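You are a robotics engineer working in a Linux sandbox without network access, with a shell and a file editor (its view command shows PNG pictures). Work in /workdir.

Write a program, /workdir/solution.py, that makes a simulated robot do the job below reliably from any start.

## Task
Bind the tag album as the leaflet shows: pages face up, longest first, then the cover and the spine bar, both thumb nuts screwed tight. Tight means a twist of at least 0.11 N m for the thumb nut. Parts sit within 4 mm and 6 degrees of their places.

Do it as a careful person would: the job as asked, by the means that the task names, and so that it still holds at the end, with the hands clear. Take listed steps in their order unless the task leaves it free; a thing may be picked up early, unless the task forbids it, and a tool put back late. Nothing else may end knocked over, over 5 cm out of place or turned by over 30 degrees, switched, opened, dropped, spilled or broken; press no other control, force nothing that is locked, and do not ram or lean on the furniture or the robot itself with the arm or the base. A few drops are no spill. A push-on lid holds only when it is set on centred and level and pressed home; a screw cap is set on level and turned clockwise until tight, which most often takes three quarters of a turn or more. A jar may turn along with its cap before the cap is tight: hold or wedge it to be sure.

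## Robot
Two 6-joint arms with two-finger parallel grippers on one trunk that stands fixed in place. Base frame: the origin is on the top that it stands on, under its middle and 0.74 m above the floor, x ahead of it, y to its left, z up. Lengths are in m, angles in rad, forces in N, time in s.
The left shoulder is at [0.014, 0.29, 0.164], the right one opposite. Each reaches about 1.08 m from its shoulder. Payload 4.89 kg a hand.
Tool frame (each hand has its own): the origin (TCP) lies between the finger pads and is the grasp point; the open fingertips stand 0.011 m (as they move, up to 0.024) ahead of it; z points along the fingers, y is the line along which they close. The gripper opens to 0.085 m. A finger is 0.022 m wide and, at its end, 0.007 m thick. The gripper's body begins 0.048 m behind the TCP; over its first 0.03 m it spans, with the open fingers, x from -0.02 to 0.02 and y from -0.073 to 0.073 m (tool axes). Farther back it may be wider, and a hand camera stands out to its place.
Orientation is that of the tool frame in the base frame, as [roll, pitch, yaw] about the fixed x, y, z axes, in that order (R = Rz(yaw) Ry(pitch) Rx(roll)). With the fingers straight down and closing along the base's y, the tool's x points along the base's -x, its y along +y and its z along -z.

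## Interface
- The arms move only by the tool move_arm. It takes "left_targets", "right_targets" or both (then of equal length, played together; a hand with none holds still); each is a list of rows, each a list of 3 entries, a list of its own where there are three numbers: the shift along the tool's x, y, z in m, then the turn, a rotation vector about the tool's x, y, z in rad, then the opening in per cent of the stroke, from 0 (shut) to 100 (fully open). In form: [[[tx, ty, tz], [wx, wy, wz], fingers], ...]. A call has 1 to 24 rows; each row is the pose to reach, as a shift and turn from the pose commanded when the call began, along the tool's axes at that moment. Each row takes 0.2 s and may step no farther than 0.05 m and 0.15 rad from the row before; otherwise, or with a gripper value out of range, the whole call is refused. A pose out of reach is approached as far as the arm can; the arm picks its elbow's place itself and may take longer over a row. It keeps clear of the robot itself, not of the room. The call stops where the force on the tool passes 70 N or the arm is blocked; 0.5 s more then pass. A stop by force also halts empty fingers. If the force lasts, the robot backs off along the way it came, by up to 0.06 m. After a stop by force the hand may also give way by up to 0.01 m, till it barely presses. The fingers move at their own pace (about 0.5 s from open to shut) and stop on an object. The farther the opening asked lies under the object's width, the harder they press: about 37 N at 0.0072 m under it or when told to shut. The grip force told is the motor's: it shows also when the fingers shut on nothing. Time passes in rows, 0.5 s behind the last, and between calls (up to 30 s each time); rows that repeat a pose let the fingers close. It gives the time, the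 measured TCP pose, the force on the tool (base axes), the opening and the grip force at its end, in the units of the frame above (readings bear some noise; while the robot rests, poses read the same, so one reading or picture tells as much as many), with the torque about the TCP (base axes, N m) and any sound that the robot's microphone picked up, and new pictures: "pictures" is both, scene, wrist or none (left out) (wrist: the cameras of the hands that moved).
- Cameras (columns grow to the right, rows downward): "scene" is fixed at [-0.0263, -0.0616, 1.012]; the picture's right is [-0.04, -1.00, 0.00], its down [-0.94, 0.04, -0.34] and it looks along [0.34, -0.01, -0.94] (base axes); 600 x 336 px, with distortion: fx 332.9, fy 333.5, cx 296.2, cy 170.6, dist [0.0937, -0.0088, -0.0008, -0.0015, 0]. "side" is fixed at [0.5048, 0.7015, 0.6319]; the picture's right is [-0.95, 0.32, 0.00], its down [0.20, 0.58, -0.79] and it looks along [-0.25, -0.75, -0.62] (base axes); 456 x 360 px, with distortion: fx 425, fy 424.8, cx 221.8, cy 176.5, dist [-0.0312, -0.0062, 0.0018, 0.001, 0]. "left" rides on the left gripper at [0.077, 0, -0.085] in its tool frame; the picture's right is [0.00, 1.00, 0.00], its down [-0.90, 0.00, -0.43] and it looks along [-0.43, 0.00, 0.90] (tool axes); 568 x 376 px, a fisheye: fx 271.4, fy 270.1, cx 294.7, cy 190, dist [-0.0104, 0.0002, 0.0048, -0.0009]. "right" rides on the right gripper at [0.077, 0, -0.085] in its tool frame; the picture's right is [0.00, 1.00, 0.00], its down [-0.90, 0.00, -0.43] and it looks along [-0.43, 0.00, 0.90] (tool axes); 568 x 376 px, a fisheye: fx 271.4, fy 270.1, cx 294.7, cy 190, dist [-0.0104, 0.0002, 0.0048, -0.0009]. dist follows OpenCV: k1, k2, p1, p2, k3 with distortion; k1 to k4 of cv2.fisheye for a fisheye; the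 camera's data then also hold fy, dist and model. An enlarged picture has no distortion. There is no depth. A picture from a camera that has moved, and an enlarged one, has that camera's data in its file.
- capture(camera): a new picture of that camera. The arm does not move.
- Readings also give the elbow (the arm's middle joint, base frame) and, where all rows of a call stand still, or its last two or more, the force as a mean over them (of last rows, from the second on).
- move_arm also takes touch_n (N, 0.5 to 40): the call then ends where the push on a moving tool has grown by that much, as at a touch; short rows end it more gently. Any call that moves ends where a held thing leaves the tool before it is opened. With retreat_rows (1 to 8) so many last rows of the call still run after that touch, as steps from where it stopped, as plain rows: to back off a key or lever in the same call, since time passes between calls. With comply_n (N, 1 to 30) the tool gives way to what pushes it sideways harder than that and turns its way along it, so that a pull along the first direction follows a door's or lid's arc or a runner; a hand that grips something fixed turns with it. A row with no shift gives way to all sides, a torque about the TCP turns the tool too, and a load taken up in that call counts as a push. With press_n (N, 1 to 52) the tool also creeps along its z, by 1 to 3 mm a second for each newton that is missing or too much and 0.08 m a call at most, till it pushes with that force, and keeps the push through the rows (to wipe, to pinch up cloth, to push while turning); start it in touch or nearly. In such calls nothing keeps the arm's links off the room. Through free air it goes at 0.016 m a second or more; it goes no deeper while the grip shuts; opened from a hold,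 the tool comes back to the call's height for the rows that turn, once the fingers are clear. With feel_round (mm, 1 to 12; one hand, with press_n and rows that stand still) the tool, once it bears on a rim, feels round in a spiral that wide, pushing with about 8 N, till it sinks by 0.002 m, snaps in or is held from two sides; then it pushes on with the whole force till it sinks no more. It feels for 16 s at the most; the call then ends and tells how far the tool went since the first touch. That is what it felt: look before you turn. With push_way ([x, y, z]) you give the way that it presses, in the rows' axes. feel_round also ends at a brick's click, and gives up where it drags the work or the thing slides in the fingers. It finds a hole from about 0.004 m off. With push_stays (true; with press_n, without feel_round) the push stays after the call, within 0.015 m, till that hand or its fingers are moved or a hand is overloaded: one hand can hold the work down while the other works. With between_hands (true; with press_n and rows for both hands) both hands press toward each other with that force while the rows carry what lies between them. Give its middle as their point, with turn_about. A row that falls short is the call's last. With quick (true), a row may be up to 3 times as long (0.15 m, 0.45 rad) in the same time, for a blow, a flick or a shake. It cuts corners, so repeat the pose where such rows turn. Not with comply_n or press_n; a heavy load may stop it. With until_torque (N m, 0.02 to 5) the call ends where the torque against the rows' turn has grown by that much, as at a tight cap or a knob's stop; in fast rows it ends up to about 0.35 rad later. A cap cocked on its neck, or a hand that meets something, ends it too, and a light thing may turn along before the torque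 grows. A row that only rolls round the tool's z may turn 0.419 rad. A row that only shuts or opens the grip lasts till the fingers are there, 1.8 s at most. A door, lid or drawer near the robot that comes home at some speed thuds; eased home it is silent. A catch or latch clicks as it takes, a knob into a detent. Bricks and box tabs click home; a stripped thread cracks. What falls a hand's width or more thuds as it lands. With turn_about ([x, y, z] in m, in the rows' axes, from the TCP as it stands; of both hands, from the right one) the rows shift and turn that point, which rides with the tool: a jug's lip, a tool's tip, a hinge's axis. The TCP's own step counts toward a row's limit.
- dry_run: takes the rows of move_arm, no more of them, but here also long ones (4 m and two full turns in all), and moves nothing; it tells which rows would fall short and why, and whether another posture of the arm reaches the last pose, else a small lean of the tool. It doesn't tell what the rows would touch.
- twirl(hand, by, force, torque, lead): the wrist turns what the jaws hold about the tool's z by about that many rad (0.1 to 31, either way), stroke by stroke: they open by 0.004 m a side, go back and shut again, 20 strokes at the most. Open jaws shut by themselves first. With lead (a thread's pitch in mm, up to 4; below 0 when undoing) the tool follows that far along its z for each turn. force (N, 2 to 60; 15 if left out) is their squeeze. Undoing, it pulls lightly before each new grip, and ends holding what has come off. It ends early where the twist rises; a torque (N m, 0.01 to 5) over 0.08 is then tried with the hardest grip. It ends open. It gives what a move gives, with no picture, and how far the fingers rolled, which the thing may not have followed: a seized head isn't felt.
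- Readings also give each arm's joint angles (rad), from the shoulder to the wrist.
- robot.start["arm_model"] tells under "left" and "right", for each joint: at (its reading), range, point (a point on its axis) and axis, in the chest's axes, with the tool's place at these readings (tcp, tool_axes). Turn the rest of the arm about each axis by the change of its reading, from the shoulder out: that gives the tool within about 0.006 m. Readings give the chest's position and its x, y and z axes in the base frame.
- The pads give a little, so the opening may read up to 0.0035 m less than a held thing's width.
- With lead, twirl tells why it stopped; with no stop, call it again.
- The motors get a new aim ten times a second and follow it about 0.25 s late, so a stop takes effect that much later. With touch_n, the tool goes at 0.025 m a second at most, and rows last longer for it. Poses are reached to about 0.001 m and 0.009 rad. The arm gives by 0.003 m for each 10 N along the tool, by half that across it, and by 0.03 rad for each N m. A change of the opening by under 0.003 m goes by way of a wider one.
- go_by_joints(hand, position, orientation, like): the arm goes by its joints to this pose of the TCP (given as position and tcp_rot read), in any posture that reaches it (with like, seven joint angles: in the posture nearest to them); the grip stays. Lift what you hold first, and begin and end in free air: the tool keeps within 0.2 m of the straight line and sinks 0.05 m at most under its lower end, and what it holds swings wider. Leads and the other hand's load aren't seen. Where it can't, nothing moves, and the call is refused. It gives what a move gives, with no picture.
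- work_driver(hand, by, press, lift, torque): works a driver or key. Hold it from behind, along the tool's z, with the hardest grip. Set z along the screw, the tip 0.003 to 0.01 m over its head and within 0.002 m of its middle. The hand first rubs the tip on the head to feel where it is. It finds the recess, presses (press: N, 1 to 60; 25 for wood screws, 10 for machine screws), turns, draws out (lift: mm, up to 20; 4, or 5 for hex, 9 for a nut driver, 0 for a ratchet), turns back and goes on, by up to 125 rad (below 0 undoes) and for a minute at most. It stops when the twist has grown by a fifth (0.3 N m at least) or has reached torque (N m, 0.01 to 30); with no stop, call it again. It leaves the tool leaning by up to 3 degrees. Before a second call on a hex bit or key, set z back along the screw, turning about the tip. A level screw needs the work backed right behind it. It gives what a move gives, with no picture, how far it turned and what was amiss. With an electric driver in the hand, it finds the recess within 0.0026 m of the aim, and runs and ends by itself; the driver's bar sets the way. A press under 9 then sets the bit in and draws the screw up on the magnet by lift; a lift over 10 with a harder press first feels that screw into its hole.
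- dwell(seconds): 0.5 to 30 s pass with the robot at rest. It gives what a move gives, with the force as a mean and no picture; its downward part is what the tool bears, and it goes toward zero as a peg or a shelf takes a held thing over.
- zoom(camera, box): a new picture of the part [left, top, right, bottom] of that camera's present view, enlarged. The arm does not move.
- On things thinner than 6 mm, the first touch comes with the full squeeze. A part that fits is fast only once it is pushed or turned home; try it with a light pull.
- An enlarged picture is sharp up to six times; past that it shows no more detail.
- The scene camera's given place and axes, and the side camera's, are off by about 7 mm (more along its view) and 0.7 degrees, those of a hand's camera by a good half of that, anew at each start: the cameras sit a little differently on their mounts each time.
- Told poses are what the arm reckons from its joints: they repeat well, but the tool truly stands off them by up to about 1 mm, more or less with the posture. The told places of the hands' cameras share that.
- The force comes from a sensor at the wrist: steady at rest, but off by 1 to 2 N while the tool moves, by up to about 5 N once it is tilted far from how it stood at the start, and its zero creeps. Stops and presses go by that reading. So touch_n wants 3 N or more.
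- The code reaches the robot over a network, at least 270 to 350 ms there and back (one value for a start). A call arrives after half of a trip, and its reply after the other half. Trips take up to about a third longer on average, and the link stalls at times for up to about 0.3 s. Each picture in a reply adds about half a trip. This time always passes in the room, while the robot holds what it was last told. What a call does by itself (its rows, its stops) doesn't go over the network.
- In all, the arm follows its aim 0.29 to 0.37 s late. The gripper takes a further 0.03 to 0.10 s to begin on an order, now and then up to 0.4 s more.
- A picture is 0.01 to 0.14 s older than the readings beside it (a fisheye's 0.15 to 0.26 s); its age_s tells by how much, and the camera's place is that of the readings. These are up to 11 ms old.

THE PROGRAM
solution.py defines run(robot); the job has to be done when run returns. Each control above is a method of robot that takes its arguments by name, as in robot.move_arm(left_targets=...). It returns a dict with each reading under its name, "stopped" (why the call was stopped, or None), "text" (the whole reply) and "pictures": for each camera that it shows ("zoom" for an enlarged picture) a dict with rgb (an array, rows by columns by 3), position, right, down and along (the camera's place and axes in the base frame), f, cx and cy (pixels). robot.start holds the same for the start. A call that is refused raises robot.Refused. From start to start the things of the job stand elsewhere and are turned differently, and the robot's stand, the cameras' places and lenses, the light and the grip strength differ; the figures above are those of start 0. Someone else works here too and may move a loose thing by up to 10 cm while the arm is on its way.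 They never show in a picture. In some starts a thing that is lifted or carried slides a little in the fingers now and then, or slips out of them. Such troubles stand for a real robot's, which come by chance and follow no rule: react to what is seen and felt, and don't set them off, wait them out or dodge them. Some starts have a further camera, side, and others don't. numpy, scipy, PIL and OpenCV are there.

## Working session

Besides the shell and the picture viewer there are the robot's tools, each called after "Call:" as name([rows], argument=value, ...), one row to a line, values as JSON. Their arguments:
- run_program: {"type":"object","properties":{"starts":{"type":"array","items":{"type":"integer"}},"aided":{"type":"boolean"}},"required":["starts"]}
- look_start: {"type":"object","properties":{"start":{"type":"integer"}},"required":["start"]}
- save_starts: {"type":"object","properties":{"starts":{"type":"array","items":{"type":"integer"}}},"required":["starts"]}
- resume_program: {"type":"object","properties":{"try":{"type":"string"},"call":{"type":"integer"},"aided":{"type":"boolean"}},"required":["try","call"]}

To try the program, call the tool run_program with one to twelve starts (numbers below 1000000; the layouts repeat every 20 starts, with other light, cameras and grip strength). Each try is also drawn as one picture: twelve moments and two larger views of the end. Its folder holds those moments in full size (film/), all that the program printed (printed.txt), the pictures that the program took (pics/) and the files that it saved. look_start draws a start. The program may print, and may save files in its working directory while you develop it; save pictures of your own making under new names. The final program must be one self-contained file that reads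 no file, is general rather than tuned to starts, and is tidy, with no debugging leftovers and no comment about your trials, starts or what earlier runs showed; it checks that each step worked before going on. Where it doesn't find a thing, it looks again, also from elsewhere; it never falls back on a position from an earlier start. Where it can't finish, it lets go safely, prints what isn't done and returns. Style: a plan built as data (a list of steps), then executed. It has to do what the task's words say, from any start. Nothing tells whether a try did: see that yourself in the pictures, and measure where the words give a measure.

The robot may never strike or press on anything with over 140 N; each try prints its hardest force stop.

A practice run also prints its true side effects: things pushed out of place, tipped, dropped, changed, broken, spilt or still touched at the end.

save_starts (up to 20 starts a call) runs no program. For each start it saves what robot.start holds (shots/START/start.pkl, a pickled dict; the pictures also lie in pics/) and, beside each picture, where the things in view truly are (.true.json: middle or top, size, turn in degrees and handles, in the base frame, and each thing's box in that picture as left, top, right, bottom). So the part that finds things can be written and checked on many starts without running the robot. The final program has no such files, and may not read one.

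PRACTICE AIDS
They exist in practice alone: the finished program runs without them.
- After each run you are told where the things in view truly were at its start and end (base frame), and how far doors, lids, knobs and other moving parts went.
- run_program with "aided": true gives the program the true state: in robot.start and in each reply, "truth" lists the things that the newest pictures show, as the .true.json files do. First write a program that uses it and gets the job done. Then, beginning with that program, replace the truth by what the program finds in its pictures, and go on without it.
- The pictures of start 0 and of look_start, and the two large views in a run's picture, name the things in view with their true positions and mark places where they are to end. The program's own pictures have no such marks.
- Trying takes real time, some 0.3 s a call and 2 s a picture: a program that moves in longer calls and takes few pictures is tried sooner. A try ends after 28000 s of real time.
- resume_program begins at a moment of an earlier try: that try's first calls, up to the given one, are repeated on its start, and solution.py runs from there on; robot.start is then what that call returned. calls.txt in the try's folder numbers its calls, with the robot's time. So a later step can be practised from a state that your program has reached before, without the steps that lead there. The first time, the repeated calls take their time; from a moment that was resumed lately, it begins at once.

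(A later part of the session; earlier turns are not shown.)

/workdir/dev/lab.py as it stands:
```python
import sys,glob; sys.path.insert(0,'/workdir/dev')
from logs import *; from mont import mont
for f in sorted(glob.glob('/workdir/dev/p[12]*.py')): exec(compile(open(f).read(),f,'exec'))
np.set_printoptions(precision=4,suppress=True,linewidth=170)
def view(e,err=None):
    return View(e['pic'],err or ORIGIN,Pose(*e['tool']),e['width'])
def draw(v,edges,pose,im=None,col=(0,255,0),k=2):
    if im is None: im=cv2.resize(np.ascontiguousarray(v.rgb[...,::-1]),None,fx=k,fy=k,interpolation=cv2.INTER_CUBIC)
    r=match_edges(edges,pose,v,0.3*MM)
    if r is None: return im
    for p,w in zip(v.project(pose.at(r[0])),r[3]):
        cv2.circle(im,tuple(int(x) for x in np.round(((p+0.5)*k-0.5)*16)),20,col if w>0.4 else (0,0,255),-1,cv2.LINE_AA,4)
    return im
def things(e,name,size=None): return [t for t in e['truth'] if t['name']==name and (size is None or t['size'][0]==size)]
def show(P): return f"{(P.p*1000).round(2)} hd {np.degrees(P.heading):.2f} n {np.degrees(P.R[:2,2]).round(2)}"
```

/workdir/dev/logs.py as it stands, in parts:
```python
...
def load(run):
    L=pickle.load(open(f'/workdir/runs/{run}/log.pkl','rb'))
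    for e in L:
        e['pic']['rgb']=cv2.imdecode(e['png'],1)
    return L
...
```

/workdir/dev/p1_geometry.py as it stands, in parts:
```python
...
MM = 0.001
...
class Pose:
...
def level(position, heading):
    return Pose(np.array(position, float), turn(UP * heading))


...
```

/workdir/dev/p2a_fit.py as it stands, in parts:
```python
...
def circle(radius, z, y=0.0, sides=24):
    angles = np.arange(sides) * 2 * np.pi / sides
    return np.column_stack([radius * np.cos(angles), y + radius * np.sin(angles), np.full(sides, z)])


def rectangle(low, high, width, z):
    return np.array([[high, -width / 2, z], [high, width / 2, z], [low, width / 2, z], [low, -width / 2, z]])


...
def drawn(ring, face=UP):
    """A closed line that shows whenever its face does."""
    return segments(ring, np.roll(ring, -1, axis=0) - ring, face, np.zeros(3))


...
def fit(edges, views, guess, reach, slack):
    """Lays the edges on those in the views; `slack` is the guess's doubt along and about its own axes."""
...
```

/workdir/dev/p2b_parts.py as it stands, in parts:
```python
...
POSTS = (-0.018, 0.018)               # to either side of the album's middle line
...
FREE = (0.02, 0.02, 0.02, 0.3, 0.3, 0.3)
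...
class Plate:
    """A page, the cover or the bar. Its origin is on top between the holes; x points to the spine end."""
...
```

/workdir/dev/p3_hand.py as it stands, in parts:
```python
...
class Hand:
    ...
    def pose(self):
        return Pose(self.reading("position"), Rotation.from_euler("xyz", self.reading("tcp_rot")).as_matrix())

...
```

View /tmp/m.png

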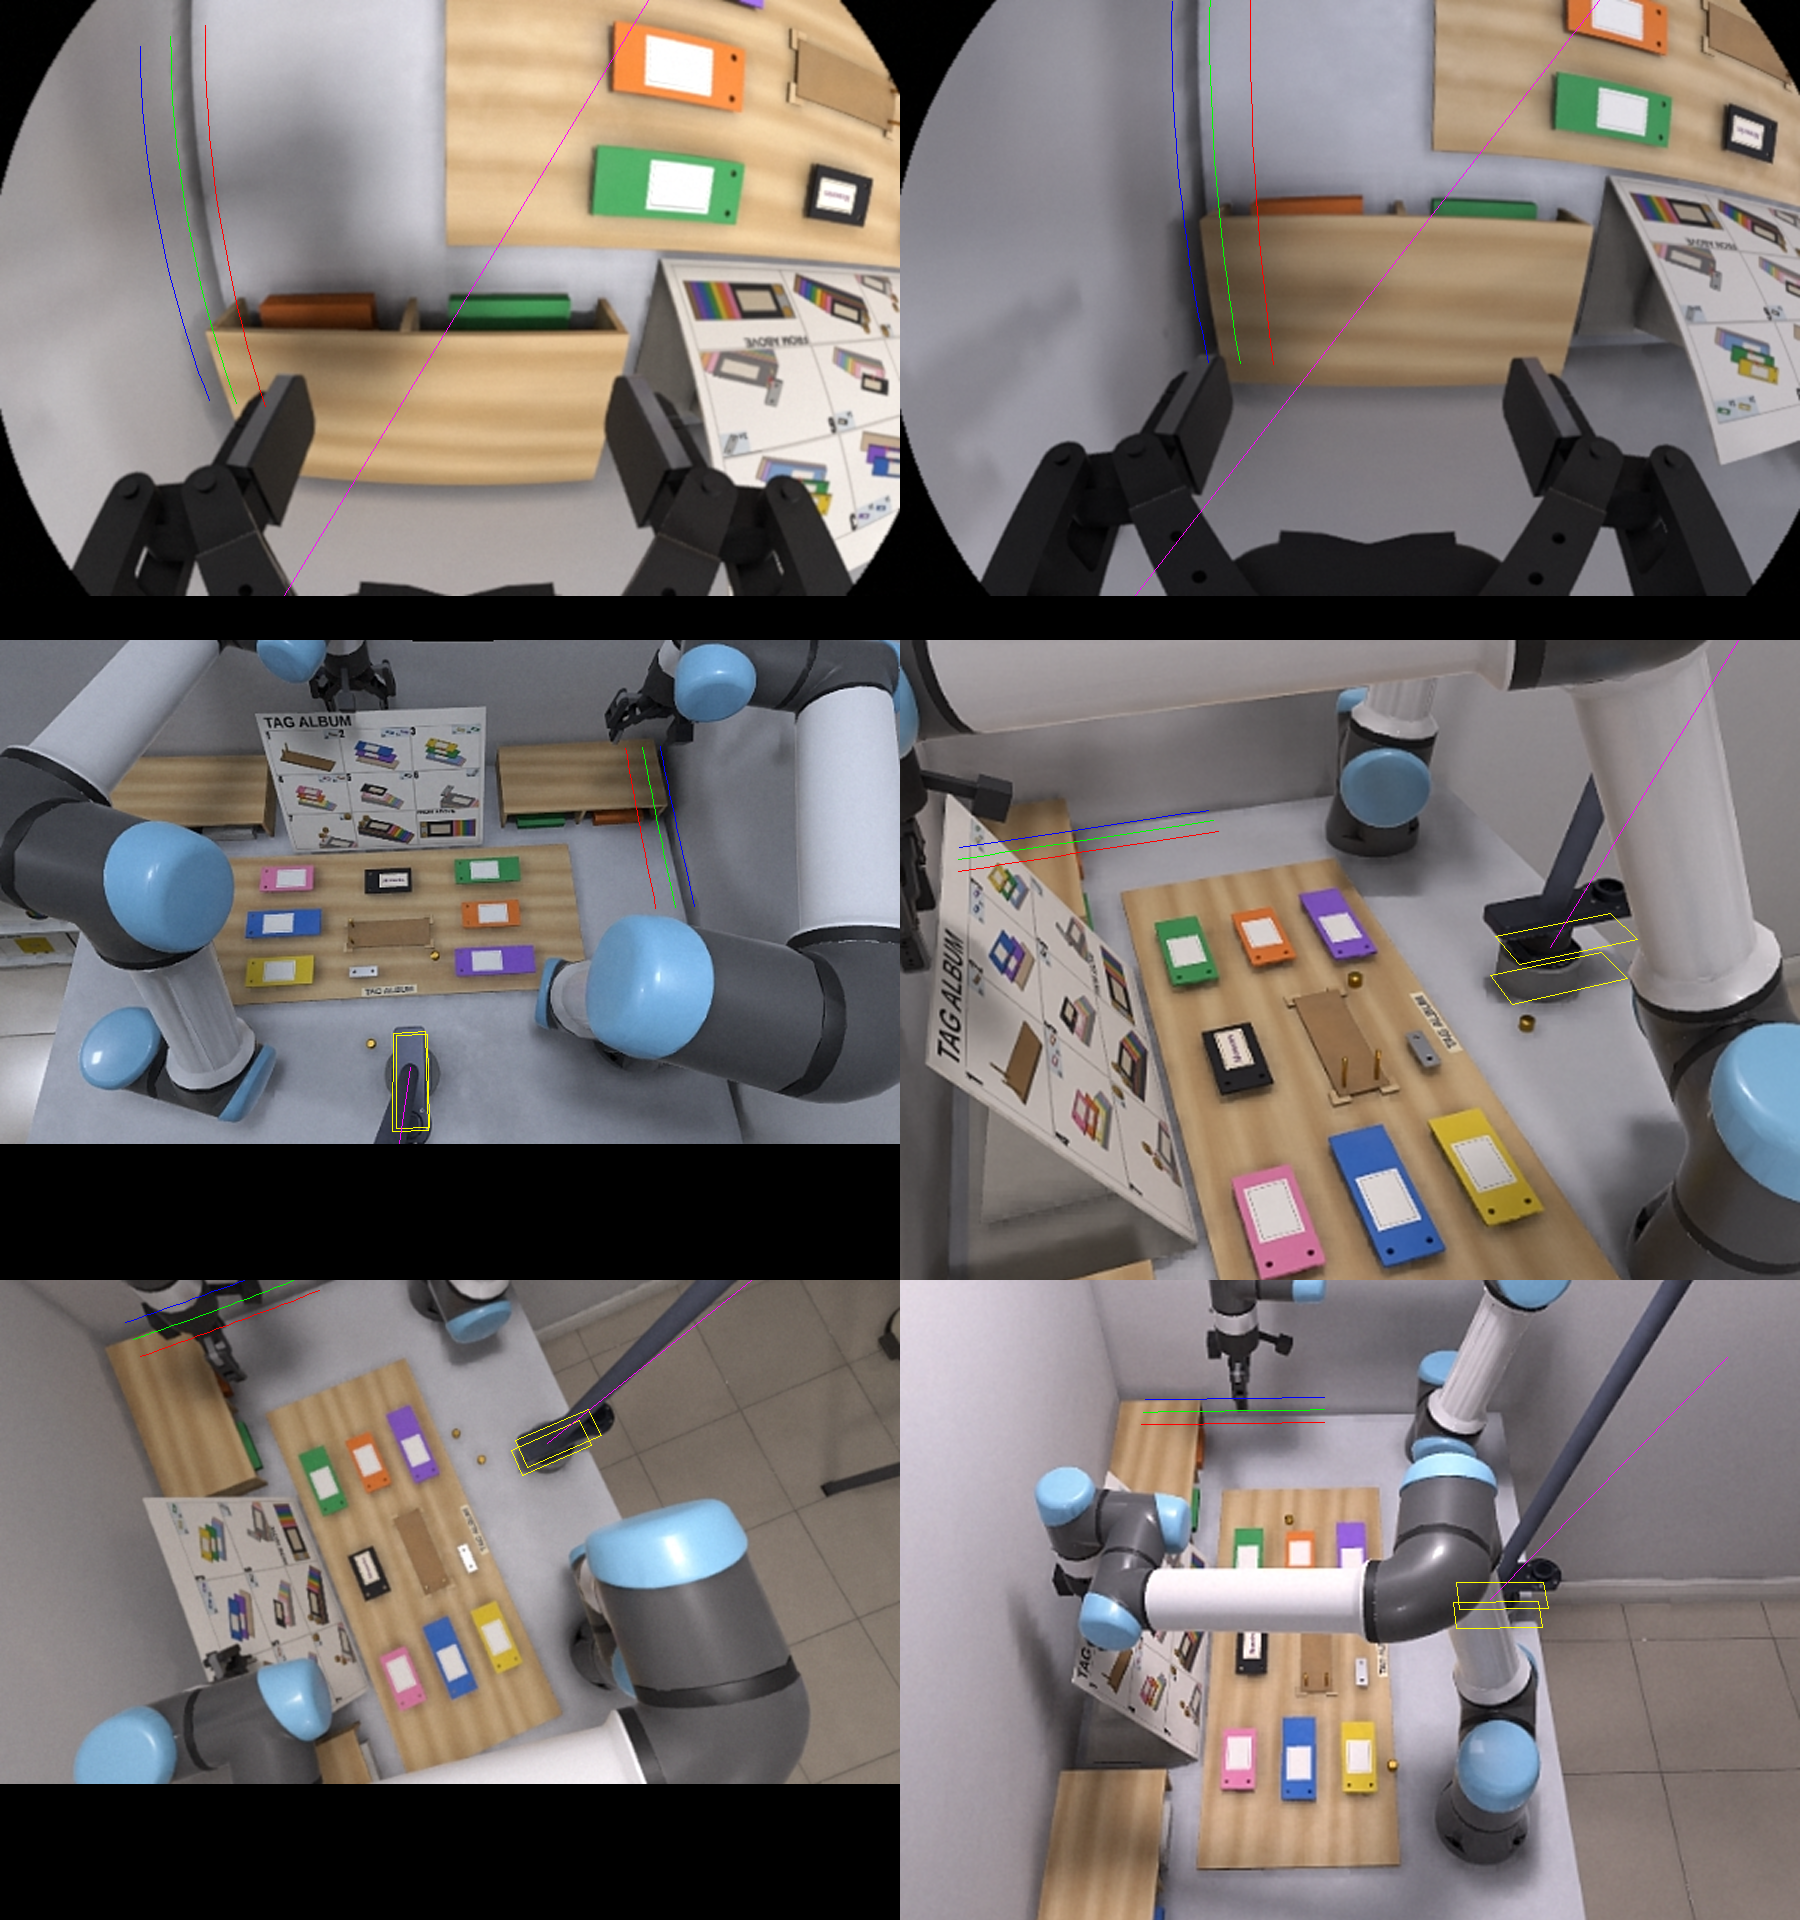

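```bash
cd /workdir && cat dev/logs.py dev/mont.py; cat > /tmp/a.py <<'EOF'
exec(open('/workdir/dev/lab.py').read())
import pickle
def L(run):
    l=pickle.load(open(f'/workdir/runs/{run}/log.pkl','rb'))
    return l
def im(e): return cv2.imdecode(e['png'],1)[...,::-1].copy()
a=L('012_start6'); b=L('012_start1')
sel=[a[i] for i in (99,100,91,95,49,67)]+[b[i] for i in (36,37,40,41,44,45)]
ims=[]
for e in sel:
    i=im(e); s=400/max(i.shape[:2]); i=cv2.resize(i,None,fx=s,fy=s,interpolation=cv2.INTER_AREA)
    i=cv2.copyMakeBorder(i,0,400-i.shape[0],0,400-i.shape[1],0); cv2.putText(i,e['tag'][:45],(2,12),0,0.4,(0,255,0)); ims.append(i)
cv2.imwrite('/tmp/m.png',np.vstack([np.hstack(ims[i:i+4]) for i in (0,4,8)]))
EOF
python3 /tmp/a.py
```

```text
import pickle,cv2,numpy as np,sys
sys.path.insert(0,'/workdir/dev')
def load(run):
    L=pickle.load(open(f'/workdir/runs/{run}/log.pkl','rb'))
    for e in L:
        e['pic']['rgb']=cv2.imdecode(e['png'],1)
    return L
def bgr(e,label=True):
    im=np.ascontiguousarray(e['pic']['rgb'][...,::-1])
    if label: cv2.putText(im,e['tag'],(4,18),0,0.6,(0,0,255),2)
    return im
import sys,cv2,numpy as np,os
def mont(files,out,cols=3,w=600):
    ims=[]
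    for f in files:
        im=cv2.imread(f) if isinstance(f,str) else f
        h=int(im.shape[0]*w/im.shape[1]); im=cv2.resize(im,(w,h),interpolation=cv2.INTER_CUBIC if w>im.shape[1] else cv2.INTER_AREA)
        if isinstance(f,str): cv2.putText(im,os.path.basename(f)[:-4],(4,16),0,0.55,(0,0,255),2)
        ims.append(im)
    rows=[]
    for i in range(0,len(ims),cols):
        r=ims[i:i+cols]; H=max(x.shape[0] for x in r)
        r=[np.pad(x,((0,H-x.shape[0]),(0,0),(0,0))) for x in r]+[np.zeros((H,w,3),np.uint8)]*(cols-len(r))
        rows.append(np.hstack(r))
    cv2.imwrite(out,np.vstack(rows))
if __name__=='__main__':
    mont(sys.argv[4:],sys.argv[1],int(sys.argv[2]),int(sys.argv[3]))
```

View /tmp/m.png

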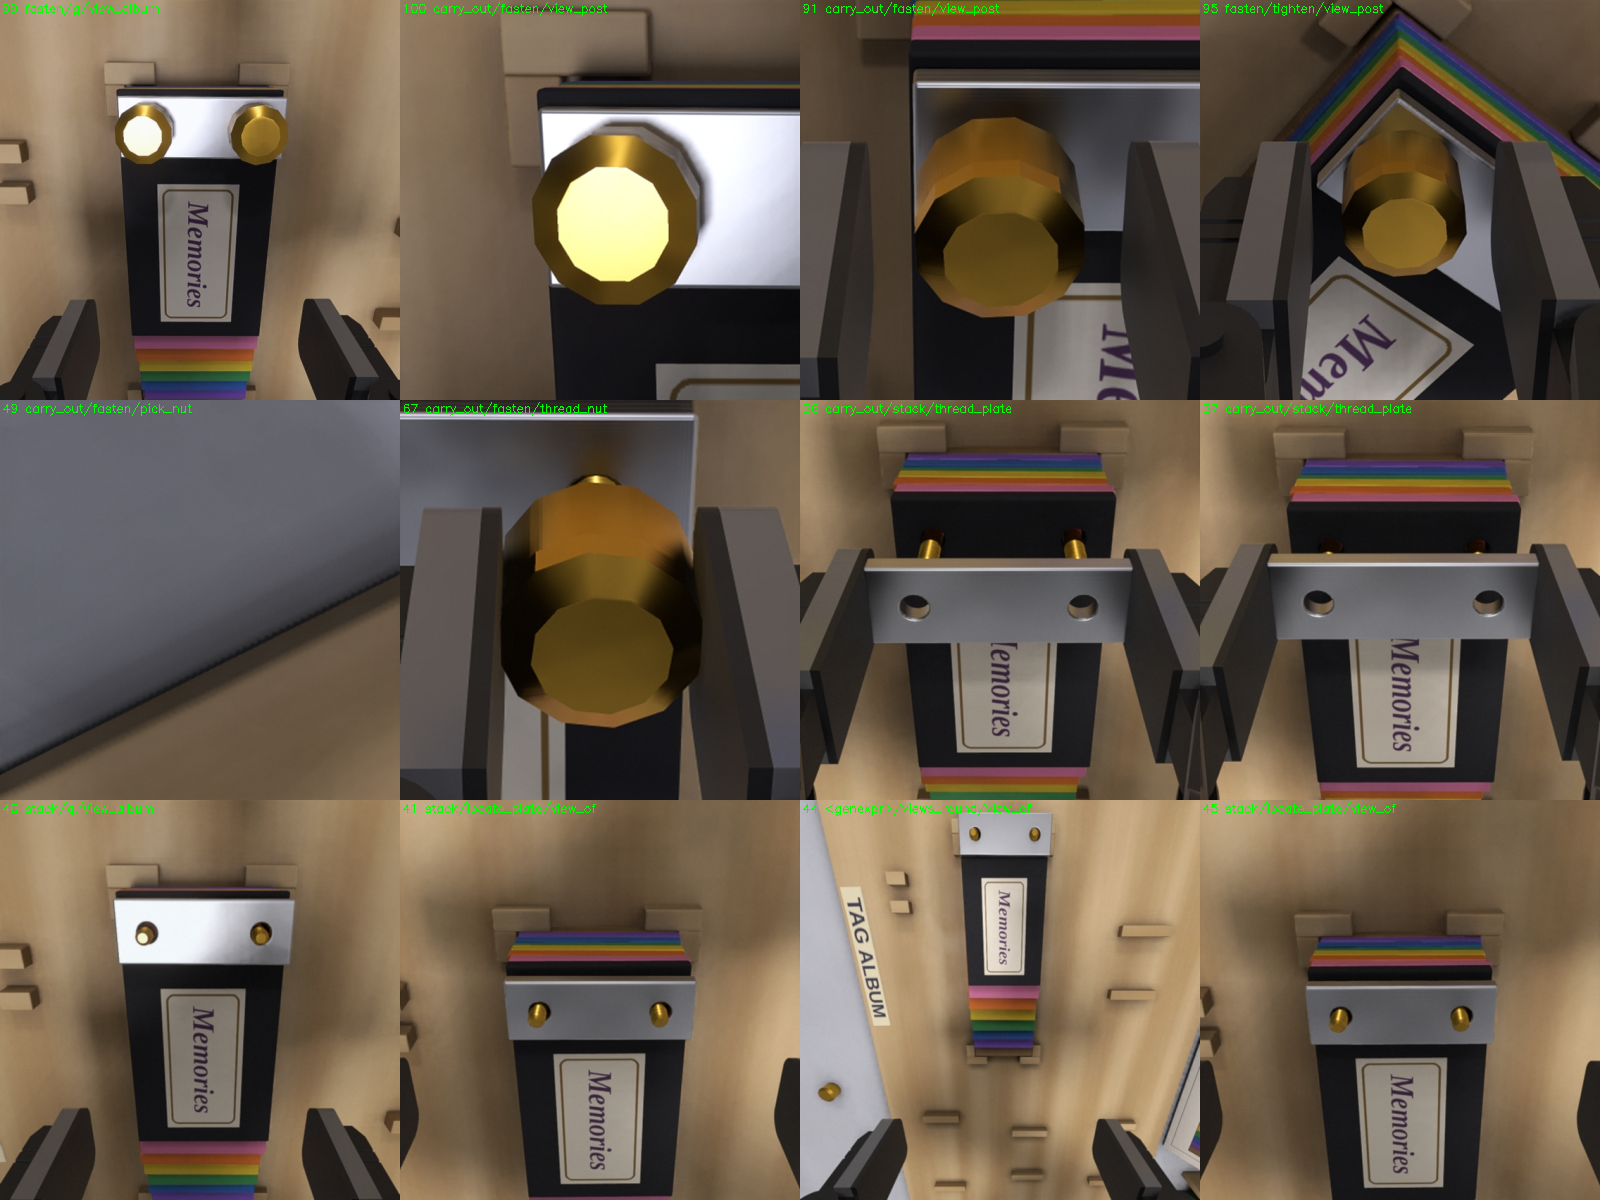

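```bash
cd /workdir && for s in 6 10; do echo == $s; awk '/spine bar on/{exit} {print}' runs/012_start$s/printed.txt | cut -c1-170 | grep -v "carry\|grip tcp"; done | sed 's/: the force on the tool changed by as much as was asked; the commanded pose now l* *//'
```

```text
== 6
done: make room for the working hand
   [41s #26] calib 6 [-4.3   4.42 -3.75] [ 0.15 -0.04  0.25] misfit 0.08
done: calibrate its camera
   [50s #29] pic7 the bar None sup 0.49 
   [53s #31] pic8 the bar [245.1 145.2  18. ] hd -0.2 tilt 1.5 sup 0.93 err [ 0.   0.2 -3. ] true yaw 0.0 tilt 0
   [69s #41] view_album back [324.8 167.   12.9] hd 89.8 tilt 0.0 sup 0.95
   [69s #41] measure_back [('the 160 mm page', [-0.05999999865889549, -0.3199999928474426, 0.3799999952316284]), ('the 149 mm page', [-0.4099999964237213, -0.100000001490
done: find the parts
   [72s #44] pic14 the 160 mm page [254.9 -52.8  20.1] hd 89.8 tilt 0.4 sup 0.96 err [-0.3 -0.6 -0.9] true yaw -90.0 tilt 0
   [86s #52] pic15 the 160 mm page [325.1 166.6  61.1] hd 89.7 tilt 0.4 sup 0.93 err [-0.2 -1.2 -0.9] true yaw -90.0 tilt 1
   [93s #55] let_go tcp [325.2  99.4  34.6] hd 89.8 tilt 180.0 held [67.2 -0.3 16. ] hd 0.1 tilt 179.9
   [96s #58] view_album back [324.9 167.1  12.9] hd 89.8 tilt 0.0 sup 0.90
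   [96s #58] pic16 the 160 mm page [325.4 166.9  16.7] hd 89.7 tilt 0.2 sup 0.90 err [-0.  -0.9 -1.2] true yaw -90.0 tilt 0
done: put page 1 on the posts
   [100s #61] pic17 the 149 mm page [354.8 372.1  20.1] hd 89.8 tilt 0.2 sup 0.97 err [-0.4 -0.5 -0.9] true yaw -90.0 tilt 0
   [113s #69] pic18 the 149 mm page [324.3 166.9  61.4] hd 89.7 tilt 0.2 sup 0.92 err [-0.  -0.7 -1.6] true yaw -90.0 tilt 0
   [121s #72] let_go tcp [324.4 104.6  39.1] hd 89.9 tilt 179.9 held [62.9 -0.  15.8] hd 0.1 tilt 179.8
   [124s #75] view_album back [325.2 167.   12.9] hd 89.8 tilt 0.0 sup 0.88
   [124s #75] pic19 the 149 mm page [324.8 166.9  20.9] hd 89.7 tilt 0.4 sup 0.90 err [-0.6 -0.8 -1. ] true yaw -90.0 tilt 0
done: put page 2 on the posts
   [128s #78] pic20 the 140 mm page [454.7 -62.7  19.9] hd 89.8 tilt 0.0 sup 0.94 err [-0.5 -0.8 -1.1] true yaw -90.0 tilt 0
   [142s #86] pic21 the 140 mm page [326.1 166.6  65.8] hd 89.8 tilt 0.3 sup 0.89 err [-0.1 -1.5 -1.2] true yaw -90.0 tilt 0
   [147s #88] STOP move_arm stopped in row 9 (right hand)[0.325  0.1096 0.041 ] w 0.0559
   [149s #89] let_go tcp [324.9 109.6  41. ] hd 89.8 tilt 179.9 held [57.4  0.1 11. ] hd -0.0 tilt 179.6
   [152s #92] view_album back [325.2 167.2  12.9] hd 89.8 tilt 0.0 sup 0.93
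   [152s #92] pic22 the 140 mm page [325.4 167.2  24.7] hd 89.7 tilt 0.4 sup 0.88 err [ 0.  -1.  -1.1] true yaw -90.0 tilt 0
done: put page 3 on the posts
   [156s #95] pic23 the 129 mm page [255.1 361.8  19.8] hd 89.8 tilt 0.2 sup 0.95 err [-0.1 -0.7 -1.1] true yaw -90.0 tilt 0
   [168s #103] pic24 the 129 mm page [325.2 167.3  61.7] hd 89.7 tilt 0.3 sup 0.90 err [-0.1 -0.3 -1. ] true yaw -90.0 tilt 0
   [173s #105] STOP move_arm stopped in row 6 (right hand)[0.326  0.1154 0.0629] w 0.055
   [175s #106] let_go tcp [325.9 115.4  62.8] hd 89.9 tilt 179.8 held [52.2 -0.  15.5] hd 0.2 tilt 179.7
   [178s #109] view_album back [325.5 167.5  12.9] hd 89.6 tilt 0.0 sup 0.95
   [178s #109] pic25 the 129 mm page [325.7 167.2  28.6] hd 89.4 tilt 0.1 sup 0.91 err [ 0.2 -0.3 -1.4] true yaw -90.0 tilt 0
done: put page 4 on the posts
   [181s #112] pic26 the 120 mm page [355.  -73.1  19.7] hd 89.8 tilt 0.2 sup 0.91 err [-0.2 -0.9 -1.1] true yaw -90.0 tilt 0
   [195s #120] pic27 the 120 mm page [326.4 167.7  67. ] hd 89.4 tilt 0.1 sup 0.89 err [-0.1 -1.1 -1.1] true yaw -90.0 tilt 0
   [200s #122] STOP move_arm stopped in row 6 (right hand)[0.3257 0.1195 0.0579] w 0.055
   [202s #123] let_go tcp [325.7 119.6  58.3] hd 89.4 tilt 179.9 held [47.9 -0.3 11.2] hd 0.0 tilt 179.8
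   [204s #126] view_album back [325.4 167.1  12.9] hd 89.5 tilt 0.0 sup 0.83
   [204s #126] pic28 the 120 mm page [325.4 166.8  33.3] hd 89.2 tilt 0.0 sup 0.83 err [-0.3 -1.  -0.8] true yaw -91.0 tilt 0
done: put page 5 on the posts
   [208s #129] pic29 the 110 mm page [455.2 352.   19.5] hd 89.8 tilt 0.0 sup 0.92 err [ 0.  -0.8 -1.5] true yaw -90.0 tilt 0
   [221s #137] pic30 the 110 mm page [324.7 166.7  65.5] hd 89.8 tilt 0.0 sup 0.88 err [-0.4 -1.1 -1.4] true yaw -90.0 tilt 0
   [226s #139] STOP move_arm stopped in row 6 (right hand)[0.3251 0.1253 0.0528] w 0.055
   [228s #140] let_go tcp [325.  125.3  52.9] hd 89.4 tilt 179.9 held [42.   0.1 11.7] hd 0.1 tilt 180.0
   [231s #143] view_album back [325.5 167.2  12.9] hd 89.6 tilt 0.0 sup 0.94
   [231s #143] pic31 the 110 mm page [325.7 167.4  36.6] hd 89.3 tilt 0.5 sup 0.87 err [ 0.2 -1.3 -1.3] true yaw -91.0 tilt 0
done: put page 6 on the posts
   [234s #146] pic32 the cover [439.7 131.8  19.5] hd 89.8 tilt 0.3 sup 0.93 err [-0.5 -1.  -1.4] true yaw -90.0 tilt 0
   [246s #154] pic33 the cover [325.7 166.5  66.7] hd 89.3 tilt 0.4 sup 0.88 err [-0.8 -1.2 -1.5] true yaw -91.0 tilt 1
   [251s #156] STOP move_arm stopped in row 5 (right hand)[0.3254 0.1303 0.0566] w 0.055
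   [253s #157] let_go tcp [325.4 130.2  56.7] hd 90.0 tilt 179.9 held [37.   0.4 10.4] hd 0.2 tilt 179.7
   [255s #160] view_album back [325.5 167.3  12.9] hd 89.5 tilt 0.0 sup 0.86
   [255s #160] pic34 the cover [325.5 167.7  40.6] hd 89.8 tilt 0.4 sup 0.89 err [-0.7 -1.1 -1.3] true yaw -90.0 tilt 0
done: put the cover on
   [260s #163] pic35 the bar [244.9 143.8  20. ] hd -180.0 tilt 1.6 sup 0.96 err [-0.1 -1.2 -1. ] true yaw 0.0 tilt 0
   [273s #171] pic36 the bar [326.  165.5  64.9] hd 89.2 tilt 3.8 sup 0.85 err [-0.1 -2.6 -2.1] true yaw -90.0 tilt 2
   [277s #173] STOP move_arm stopped in row 4 (right hand)[0.3261 0.1694 0.0679] w 0.055
   [279s #175] pic37 the bar [325.2 167.1  61.1] hd 89.3 tilt 1.3 sup 0.85 err [ 0.2 -2.9 -1.9] true yaw -91.0 tilt 2
   [283s #177] STOP move_arm stopped in row 4 (right hand)[0.3253 0.1694 0.0684] w 0.055
   [284s #179] pic38 the bar [325.3 167.2  60.5] hd 89.3 tilt 1.2 sup 0.86 err [-0.8 -1.8 -2.5] true yaw -90.0 tilt 2
   [288s #181] STOP move_arm stopped in row 4 (right hand)[0.3256 0.1705 0.0689] w 0.055
   [290s #183] pic39 the bar [325.5 167.5  60.7] hd 89.3 tilt 1.3 sup 0.85 err [-0.5 -2.5 -2.3] true yaw -91.0 tilt 2
   [296s #186] let_go tcp [325.3 168.1  59.4] hd 89.5 tilt 179.4 held [-1.8 -0.  12.9] hd -0.0 tilt 179.7
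   [299s #189] view_album back [325.5 167.5  12.9] hd 89.8 tilt 0.0 sup 0.85
   [299s #189] pic40 the bar [325.3 167.2  43.1] hd -90.8 tilt 5.0 sup 0.88 err [ 0.4 -1.  -2.9] true yaw -90.0 tilt 0
== 10
done: make room for the working hand
   [35s #21] calib 6 [ 0.77 -1.5   0.78] [ 0.12  0.07 -0.23] misfit 0.05
done: calibrate its camera
   [43s #24] pic7 the bar None sup 0.54 
   [47s #26] pic8 the bar [243.7 145.4  19.7] hd 0.6 tilt 1.7 sup 0.88 err [-1.3  0.4 -1.3] true yaw 0.0 tilt 0
   [90s #50] view_album back [324.3 169.5  13.1] hd 90.4 tilt 0.0 sup 0.83
   [90s #50] measure_back [('the 159 mm page', [-0.019999999552965164, -0.3199999928474426, 0.3499999940395355]), ('the 149 mm page', [-0.38999998569488525, -0.1000000014
done: find the parts
   [94s #53] pic21 the 159 mm page [254.5 -51.   20.3] hd 90.3 tilt 0.3 sup 0.96 err [-0.1  1.4 -0.4] true yaw -90.0 tilt 0
   [107s #61] pic22 the 159 mm page [324.7 169.6  65.2] hd 90.5 tilt 0.8 sup 0.91 err [-0.6  1.1 -0.8] true yaw -90.0 tilt 1
   [111s #63] STOP move_arm stopped in row 6 (right hand)[0.3248 0.1026 0.0592] w 0.056
   [113s #64] let_go tcp [325.1 101.3  59.3] hd 89.9 tilt 179.7 held [67.4 -0.1 12. ] hd -0.1 tilt 179.4
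   [116s #67] view_album back [324.8 169.6  13.1] hd 90.3 tilt 0.0 sup 0.73
   [116s #67] pic23 the 159 mm page [324.5 168.9  16.7] hd 90.4 tilt 0.5 sup 0.89 err [-0.   1.3 -1. ] true yaw -90.0 tilt 0
done: put page 1 on the posts
   [119s #70] pic24 the 149 mm page [354.4 373.8  20.1] hd 90.3 tilt 0.3 sup 0.96 err [-0.2  1.6 -0.6] true yaw -90.0 tilt 0
   [132s #78] pic25 the 149 mm page [324.6 170.1  65.5] hd 90.3 tilt 0.3 sup 0.83 err [-0.1  1.9 -0.7] true yaw -90.0 tilt 1
   [138s #80] STOP move_arm stopped in row 10 (right hand)[0.3249 0.1067 0.0372] w 0.056
   [139s #81] let_go tcp [324.7 106.7  37.2] hd 90.4 tilt 179.8 held [62.6  0.5 12.5] hd 0.1 tilt 179.7
   [142s #84] view_album back [325.  169.5  13.1] hd 90.4 tilt 0.0 sup 0.74
   [142s #84] pic26 the 149 mm page [324.6 169.   20.8] hd 90.5 tilt 0.4 sup 0.89 err [ 0.1  1.8 -0.7] true yaw -90.0 tilt 0
done: put page 2 on the posts
   [146s #87] pic27 the 139 mm page [454.5 -61.3  19.8] hd 90.3 tilt 0.5 sup 0.93 err [-0.2  1.2 -0.8] true yaw -90.0 tilt 0
   [160s #95] pic28 the 139 mm page [324.3 169.9  60.9] hd 90.8 tilt 0.4 sup 0.87 err [ 0.   1.5 -1.3] true yaw -90.0 tilt 1
   [165s #97] STOP move_arm stopped in row 6 (right hand)[0.3263 0.1127 0.0641] w 0.056
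   [166s #98] let_go tcp [326.3 112.7  64.2] hd 90.0 tilt 179.8 held [57.5 -0.3 17.1] hd -0.3 tilt 179.7
   [169s #101] view_album back [325.3 169.4  13.1] hd 90.4 tilt 0.0 sup 0.75
   [169s #101] pic29 the 139 mm page [325.1 169.5  24.5] hd 90.7 tilt 0.5 sup 0.88 err [-0.2  1.1 -1. ] true yaw -90.0 tilt 0
done: put page 3 on the posts
   [173s #104] pic30 the 129 mm page [254.5 363.7  19.6] hd 90.3 tilt 0.4 sup 0.93 err [-0.2  1.3 -1. ] true yaw -90.0 tilt 0
   [186s #112] pic31 the 129 mm page [325.3 169.5  66.4] hd 90.4 tilt 0.5 sup 0.88 err [-0.4  1.  -0.6] true yaw -90.0 tilt 1
   [191s #114] STOP move_arm stopped in row 8 (right hand)[0.3258 0.1167 0.0456] w 0.056
   [193s #115] let_go tcp [325.8 116.7  45.6] hd 90.0 tilt 179.5 held [52.7 -0.2 10.9] hd -0.4 tilt 179.3
   [196s #118] view_album back [325.3 169.3  13.1] hd 90.5 tilt 0.0 sup 0.77
   [196s #118] pic32 the 129 mm page [325.7 169.7  28.8] hd 90.5 tilt 0.5 sup 0.89 err [ 0.2  1.2 -0.8] true yaw -90.0 tilt 0
done: put page 4 on the posts
   [200s #121] pic33 the 119 mm page [354.5 -71.3  19.7] hd 90.3 tilt 0.5 sup 0.91 err [-0.3  1.1 -0.9] true yaw -90.0 tilt 0
   [213s #129] pic34 the 119 mm page [325.5 169.6  65.8] hd 90.3 tilt 0.4 sup 0.86 err [-0.3  1.1 -1.4] true yaw -90.0 tilt 1
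   [218s #131] STOP move_arm stopped in row 7 (right hand)[0.3256 0.122  0.0488] w 0.056
   [220s #132] let_go tcp [325.6 122.   48.8] hd 90.0 tilt 179.3 held [47.6  0.  11.3] hd -0.3 tilt 179.6
   [222s #135] view_album back [325.2 169.5  13.1] hd 90.3 tilt 0.0 sup 0.77
   [222s #135] pic35 the 119 mm page [325.2 170.1  33.2] hd 90.3 tilt 0.6 sup 0.80 err [-0.5  1.6 -0.3] true yaw -90.0 tilt 0
done: put page 5 on the posts
   [226s #138] pic36 the 110 mm page [454.8 353.9  19.9] hd 90.3 tilt 0.3 sup 0.92 err [ 0.   1.  -0.9] true yaw -90.0 tilt 0
   [239s #146] pic37 the 110 mm page [324.5 169.7  65.4] hd 90.5 tilt 0.3 sup 0.86 err [-0.2  0.7 -0.4] true yaw -90.0 tilt 0
   [244s #148] STOP move_arm stopped in row 6 (right hand)[0.3252 0.1272 0.0531] w 0.056
   [246s #149] let_go tcp [325.2 127.2  53.1] hd 90.5 tilt 179.6 held [42.8  0.1 12.4] hd 0.0 tilt 179.6
   [248s #152] view_album back [325.3 169.5  13.1] hd 90.3 tilt 0.0 sup 0.70
   [248s #152] pic38 the 110 mm page [324.7 169.8  36.4] hd 90.7 tilt 0.3 sup 0.87 err [ 0.3  0.8 -1.4] true yaw -90.0 tilt 0
done: put page 6 on the posts
   [251s #155] pic39 the cover [439.7 133.5  19.3] hd 90.3 tilt 0.6 sup 0.91 err [-0.1  0.6 -1.3] true yaw -90.0 tilt 0
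   [264s #163] pic40 the cover [325.6 168.9  66.4] hd 90.2 tilt 0.3 sup 0.84 err [-0.3  1.1 -0.7] true yaw -90.0 tilt 1
   [268s #165] STOP move_arm stopped in row 5 (right hand)[0.3255 0.1322 0.0585] w 0.056
   [270s #166] let_go tcp [325.6 132.2  58.5] hd 90.0 tilt 179.5 held [37.4  0.  10.7] hd -0.1 tilt 179.7
   [272s #169] view_album back [325.1 169.4  13.1] hd 90.2 tilt 0.0 sup 0.80
   [272s #169] pic41 the cover [325.2 169.4  47.8] hd 89.7 tilt 4.3 sup 0.86 err [ 0.   0.8 -1. ] true yaw -91.0 tilt 5
   [275s #172] pic42 the cover [325.5 169.1  47.8] hd 89.7 tilt 4.4 sup 0.86 err [ 0.3  0.6 -1.1] true yaw -91.0 tilt 5
   [283s #177] view_album back [325.2 169.4  13.1] hd 90.3 tilt 0.0 sup 0.74
   [283s #177] pic43 the cover [324.6 169.4  40.2] hd 90.7 tilt 0.7 sup 0.87 err [ 0.   0.5 -1.3] true yaw -90.0 tilt 0
done: put the cover on
   [288s #180] pic44 the bar [244.8 145.7  20.4] hd 0.4 tilt 0.8 sup 0.94 err [-0.2  0.7 -0.6] true yaw 0.0 tilt 0
   [301s #188] pic45 the bar [324.7 169.5  64.9] hd 90.4 tilt 1.1 sup 0.80 err [-0.2 -0.5 -1.1] true yaw -90.0 tilt 1
   [305s #190] STOP move_arm stopped in row 4 (right hand)[0.3249 0.1699 0.069 ] w 0.056
   [306s #192] pic46 the bar [325.  169.4  60.2] hd 90.4 tilt 1.5 sup 0.81 err [ 0.  -0.6 -1.8] true yaw -90.0 tilt 2
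   [310s #194] STOP move_arm stopped in row 4 (right hand)[0.325  0.1697 0.0686] w 0.056
   [312s #196] pic47 the bar [324.9 169.2  61.4] hd 90.5 tilt 1.2 sup 0.82 err [-0.1 -0.8 -1.6] true yaw -90.0 tilt 1
   [315s #198] STOP move_arm stopped in row 3 (right hand)[0.3259 0.1709 0.0692] w 0.056
   [317s #200] pic48 the bar [324.7 169.2  60.4] hd 90.5 tilt 1.2 sup 0.82 err [-0.3 -0.8 -1.6] true yaw -90.0 tilt 1
   [322s #203] let_go tcp [324.7 168.7  59.3] hd 90.2 tilt 179.1 held [-0.2  0.2 12.6] hd -0.1 tilt 179.7
   [325s #206] view_album back [325.2 169.5  13.1] hd 90.3 tilt 0.0 sup 0.78
   [325s #206] pic49 the bar [324.9 169.6  44. ] hd -89.2 tilt 6.1 sup 0.86 err [-0.   0.4 -1.9] true yaw -90.0 tilt 0
```

```bash
cd /workdir && cat > /tmp/a.py <<'EOF'
exec(open('/workdir/dev/lab.py').read())
import pickle
E=[]
for run,ids in (('012_start1',(35,36,37,38,39,40,41,47,49)),('012_start6',(35,36,37,38,39,40)),('012_start10',(44,45,46,47,48,49))):
    l=pickle.load(open(f'/workdir/runs/{run}/log.pkl','rb'))
    for i in ids:
        e=l[i]; e['pic']['rgb']=cv2.imdecode(e['png'],1); e['run']=run; E.append(e)
    del l
pickle.dump(E,open('/tmp/bars.pkl','wb'))
bar=Plate('bar',0.0197,lip=0.00985)
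ims=[]
for e in E:
    v=view(e,Pose(*e['err'])); t=things(e,'spine bar')[0]
    g=level(np.array(t['centre'])+[0,0,.002],np.radians(t['yaw']))
    m=fit(bar.edges,[v],g,1.5*MM,FREE)
    if e['tag'].split()[0] in ('36','45') : ims.append(draw(v,bar.edges,m.pose))
cv2.imwrite('/tmp/m.png',np.vstack([cv2.resize(i,(1300,int(1300*i.shape[0]/i.shape[1]))) [150:750] for i in ims[:3]]))
EOF
python3 /tmp/a.py
```

```text
(no output)
```

View /tmp/m.png

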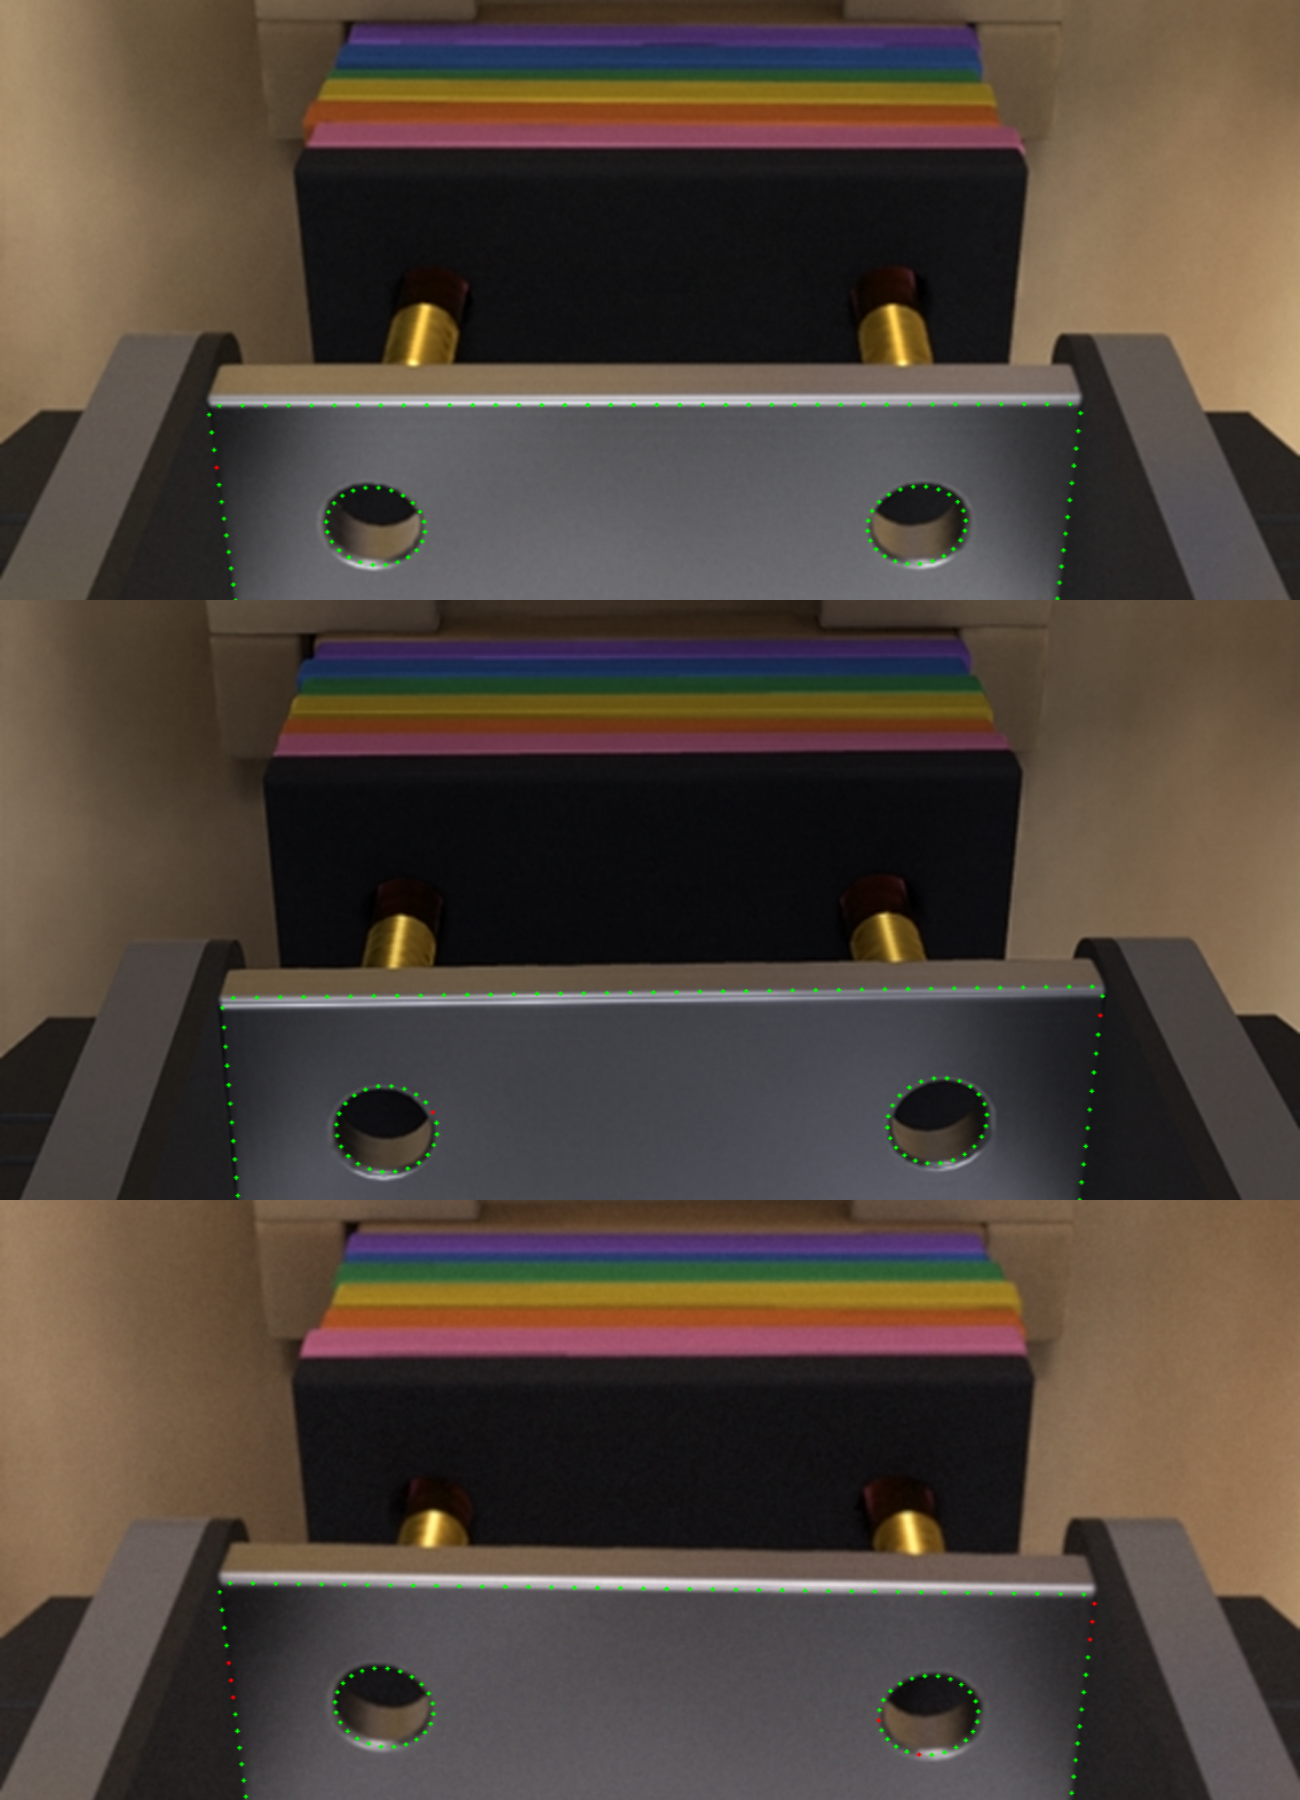

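```bash
cd /workdir && cat > /tmp/a.py <<'EOF'
exec(open('/workdir/dev/lab.py').read())
import pickle
E=pickle.load(open('/tmp/bars.pkl','rb'))
bias={'012_start1':[-.9,.6,-.2],'012_start6':[-.2,-.9,-1.2],'012_start10':[-.2,1.1,-.8]}
V=[(e,view(e,Pose(*e['err']))) for e in E]
for W,Lb,r in ((56,19.7,3.3),(55.4,19.4,3.3),(55.4,19.4,3.5),(55.2,19.2,3.3),(55.2,19.2,3.5),(55.0,19.2,3.4),(55.2,19.6,3.4),(54.8,19.0,3.5)):
    edges=np.concatenate([drawn(rectangle(-Lb/2*MM,Lb/2*MM,W*MM,0))]+[drawn(circle(r*MM,0,y)) for y in POSTS])
    out={}
    for e,v in V:
        t=things(e,'spine bar')[0]
        g=level(np.array(t['centre'])+[0,0,.002],np.radians(t['yaw']))
        m=fit(edges,[v],g,1.5*MM,FREE)
        k='hand' if 'thread' in e['tag'] else 'free' if t['centre'][2]<.03 else 'posts'
        out.setdefault(k,[]).append(np.r_[(m.pose.p-g.p)*1000-bias[e['run']],m.support,np.degrees(m.pose.tilt)])
    print(W,Lb,r,*[f"{k} {np.mean(x,0).round(2)} sd {np.std(x,0)[:3].round(1)}|" for k,x in out.items()])
EOF
python3 /tmp/a.py
```

```text
56 19.7 3.3 free [ 0.11 -0.33  0.15  0.95  1.13] sd [0. 0. 0.]| hand [-0.07 -1.54 -0.85  0.84  1.64] sd [0.3 0.4 0.3]| posts [-0.05 -0.28 -0.48  0.88  3.88] sd [0.3 0.2 1. ]|
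55.4 19.4 3.3 free [-0.52 -0.33  1.46  0.94  0.46] sd [0.1 0.  0. ]| hand [-0.06 -0.93 -0.08  0.85  1.73] sd [0.3 0.4 0.3]| posts [-0.27 -0.14  1.02  0.87  4.52] sd [0.6 0.4 1. ]|
55.4 19.4 3.5 free [-0.61 -0.35  1.65  0.89  0.82] sd [0.1 0.1 0.1]| hand [-0.07 -0.94 -0.07  0.83  1.77] sd [0.3 0.4 0.3]| posts [-0.24 -0.18  0.97  0.88  4.02] sd [0.6 0.4 1. ]|
55.2 19.2 3.3 free [-0.75 -0.33  1.92  0.93  0.58] sd [0.1 0.  0.1]| hand [-0.05 -0.72  0.18  0.85  2.22] sd [0.3 0.4 0.3]| posts [-0.43 -0.07  1.78  0.85  5.07] sd [0.8 0.5 1.1]|
55.2 19.2 3.5 free [-0.89 -0.35  2.21  0.87  0.44] sd [0.1 0.1 0.1]| hand [-0.05 -0.71  0.24  0.82  2.06] sd [0.3 0.4 0.3]| posts [-0.36 -0.12  1.61  0.86  4.68] sd [0.8 0.5 1.2]|
55.0 19.2 3.4 free [-1.06 -0.34  2.57  0.9   0.38] sd [0.1 0.1 0.1]| hand [-0.06 -0.52  0.47  0.83  1.96] sd [0.3 0.4 0.3]| posts [-0.4  -0.04  1.93  0.87  4.71] sd [0.8 0.5 1.1]|
55.2 19.6 3.4 free [-0.78 -0.34  2.03  0.92  2.  ] sd [0.1 0.1 0.1]| hand [-0.07 -0.76  0.17  0.84  1.65] sd [0.3 0.4 0.3]| posts [-0.16 -0.05  0.95  0.9   2.66] sd [0.5 0.4 0.8]|
54.8 19.0 3.5 free [-1.47 -0.35  3.41  0.86  0.53] sd [0.1 0.  0.1]| hand [-0.08 -0.19  0.93  0.83  2.12] sd [0.3 0.4 0.3]| posts [-0.5  -0.01  2.54  0.82  4.22] sd [1.1 0.7 1.3]|
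```

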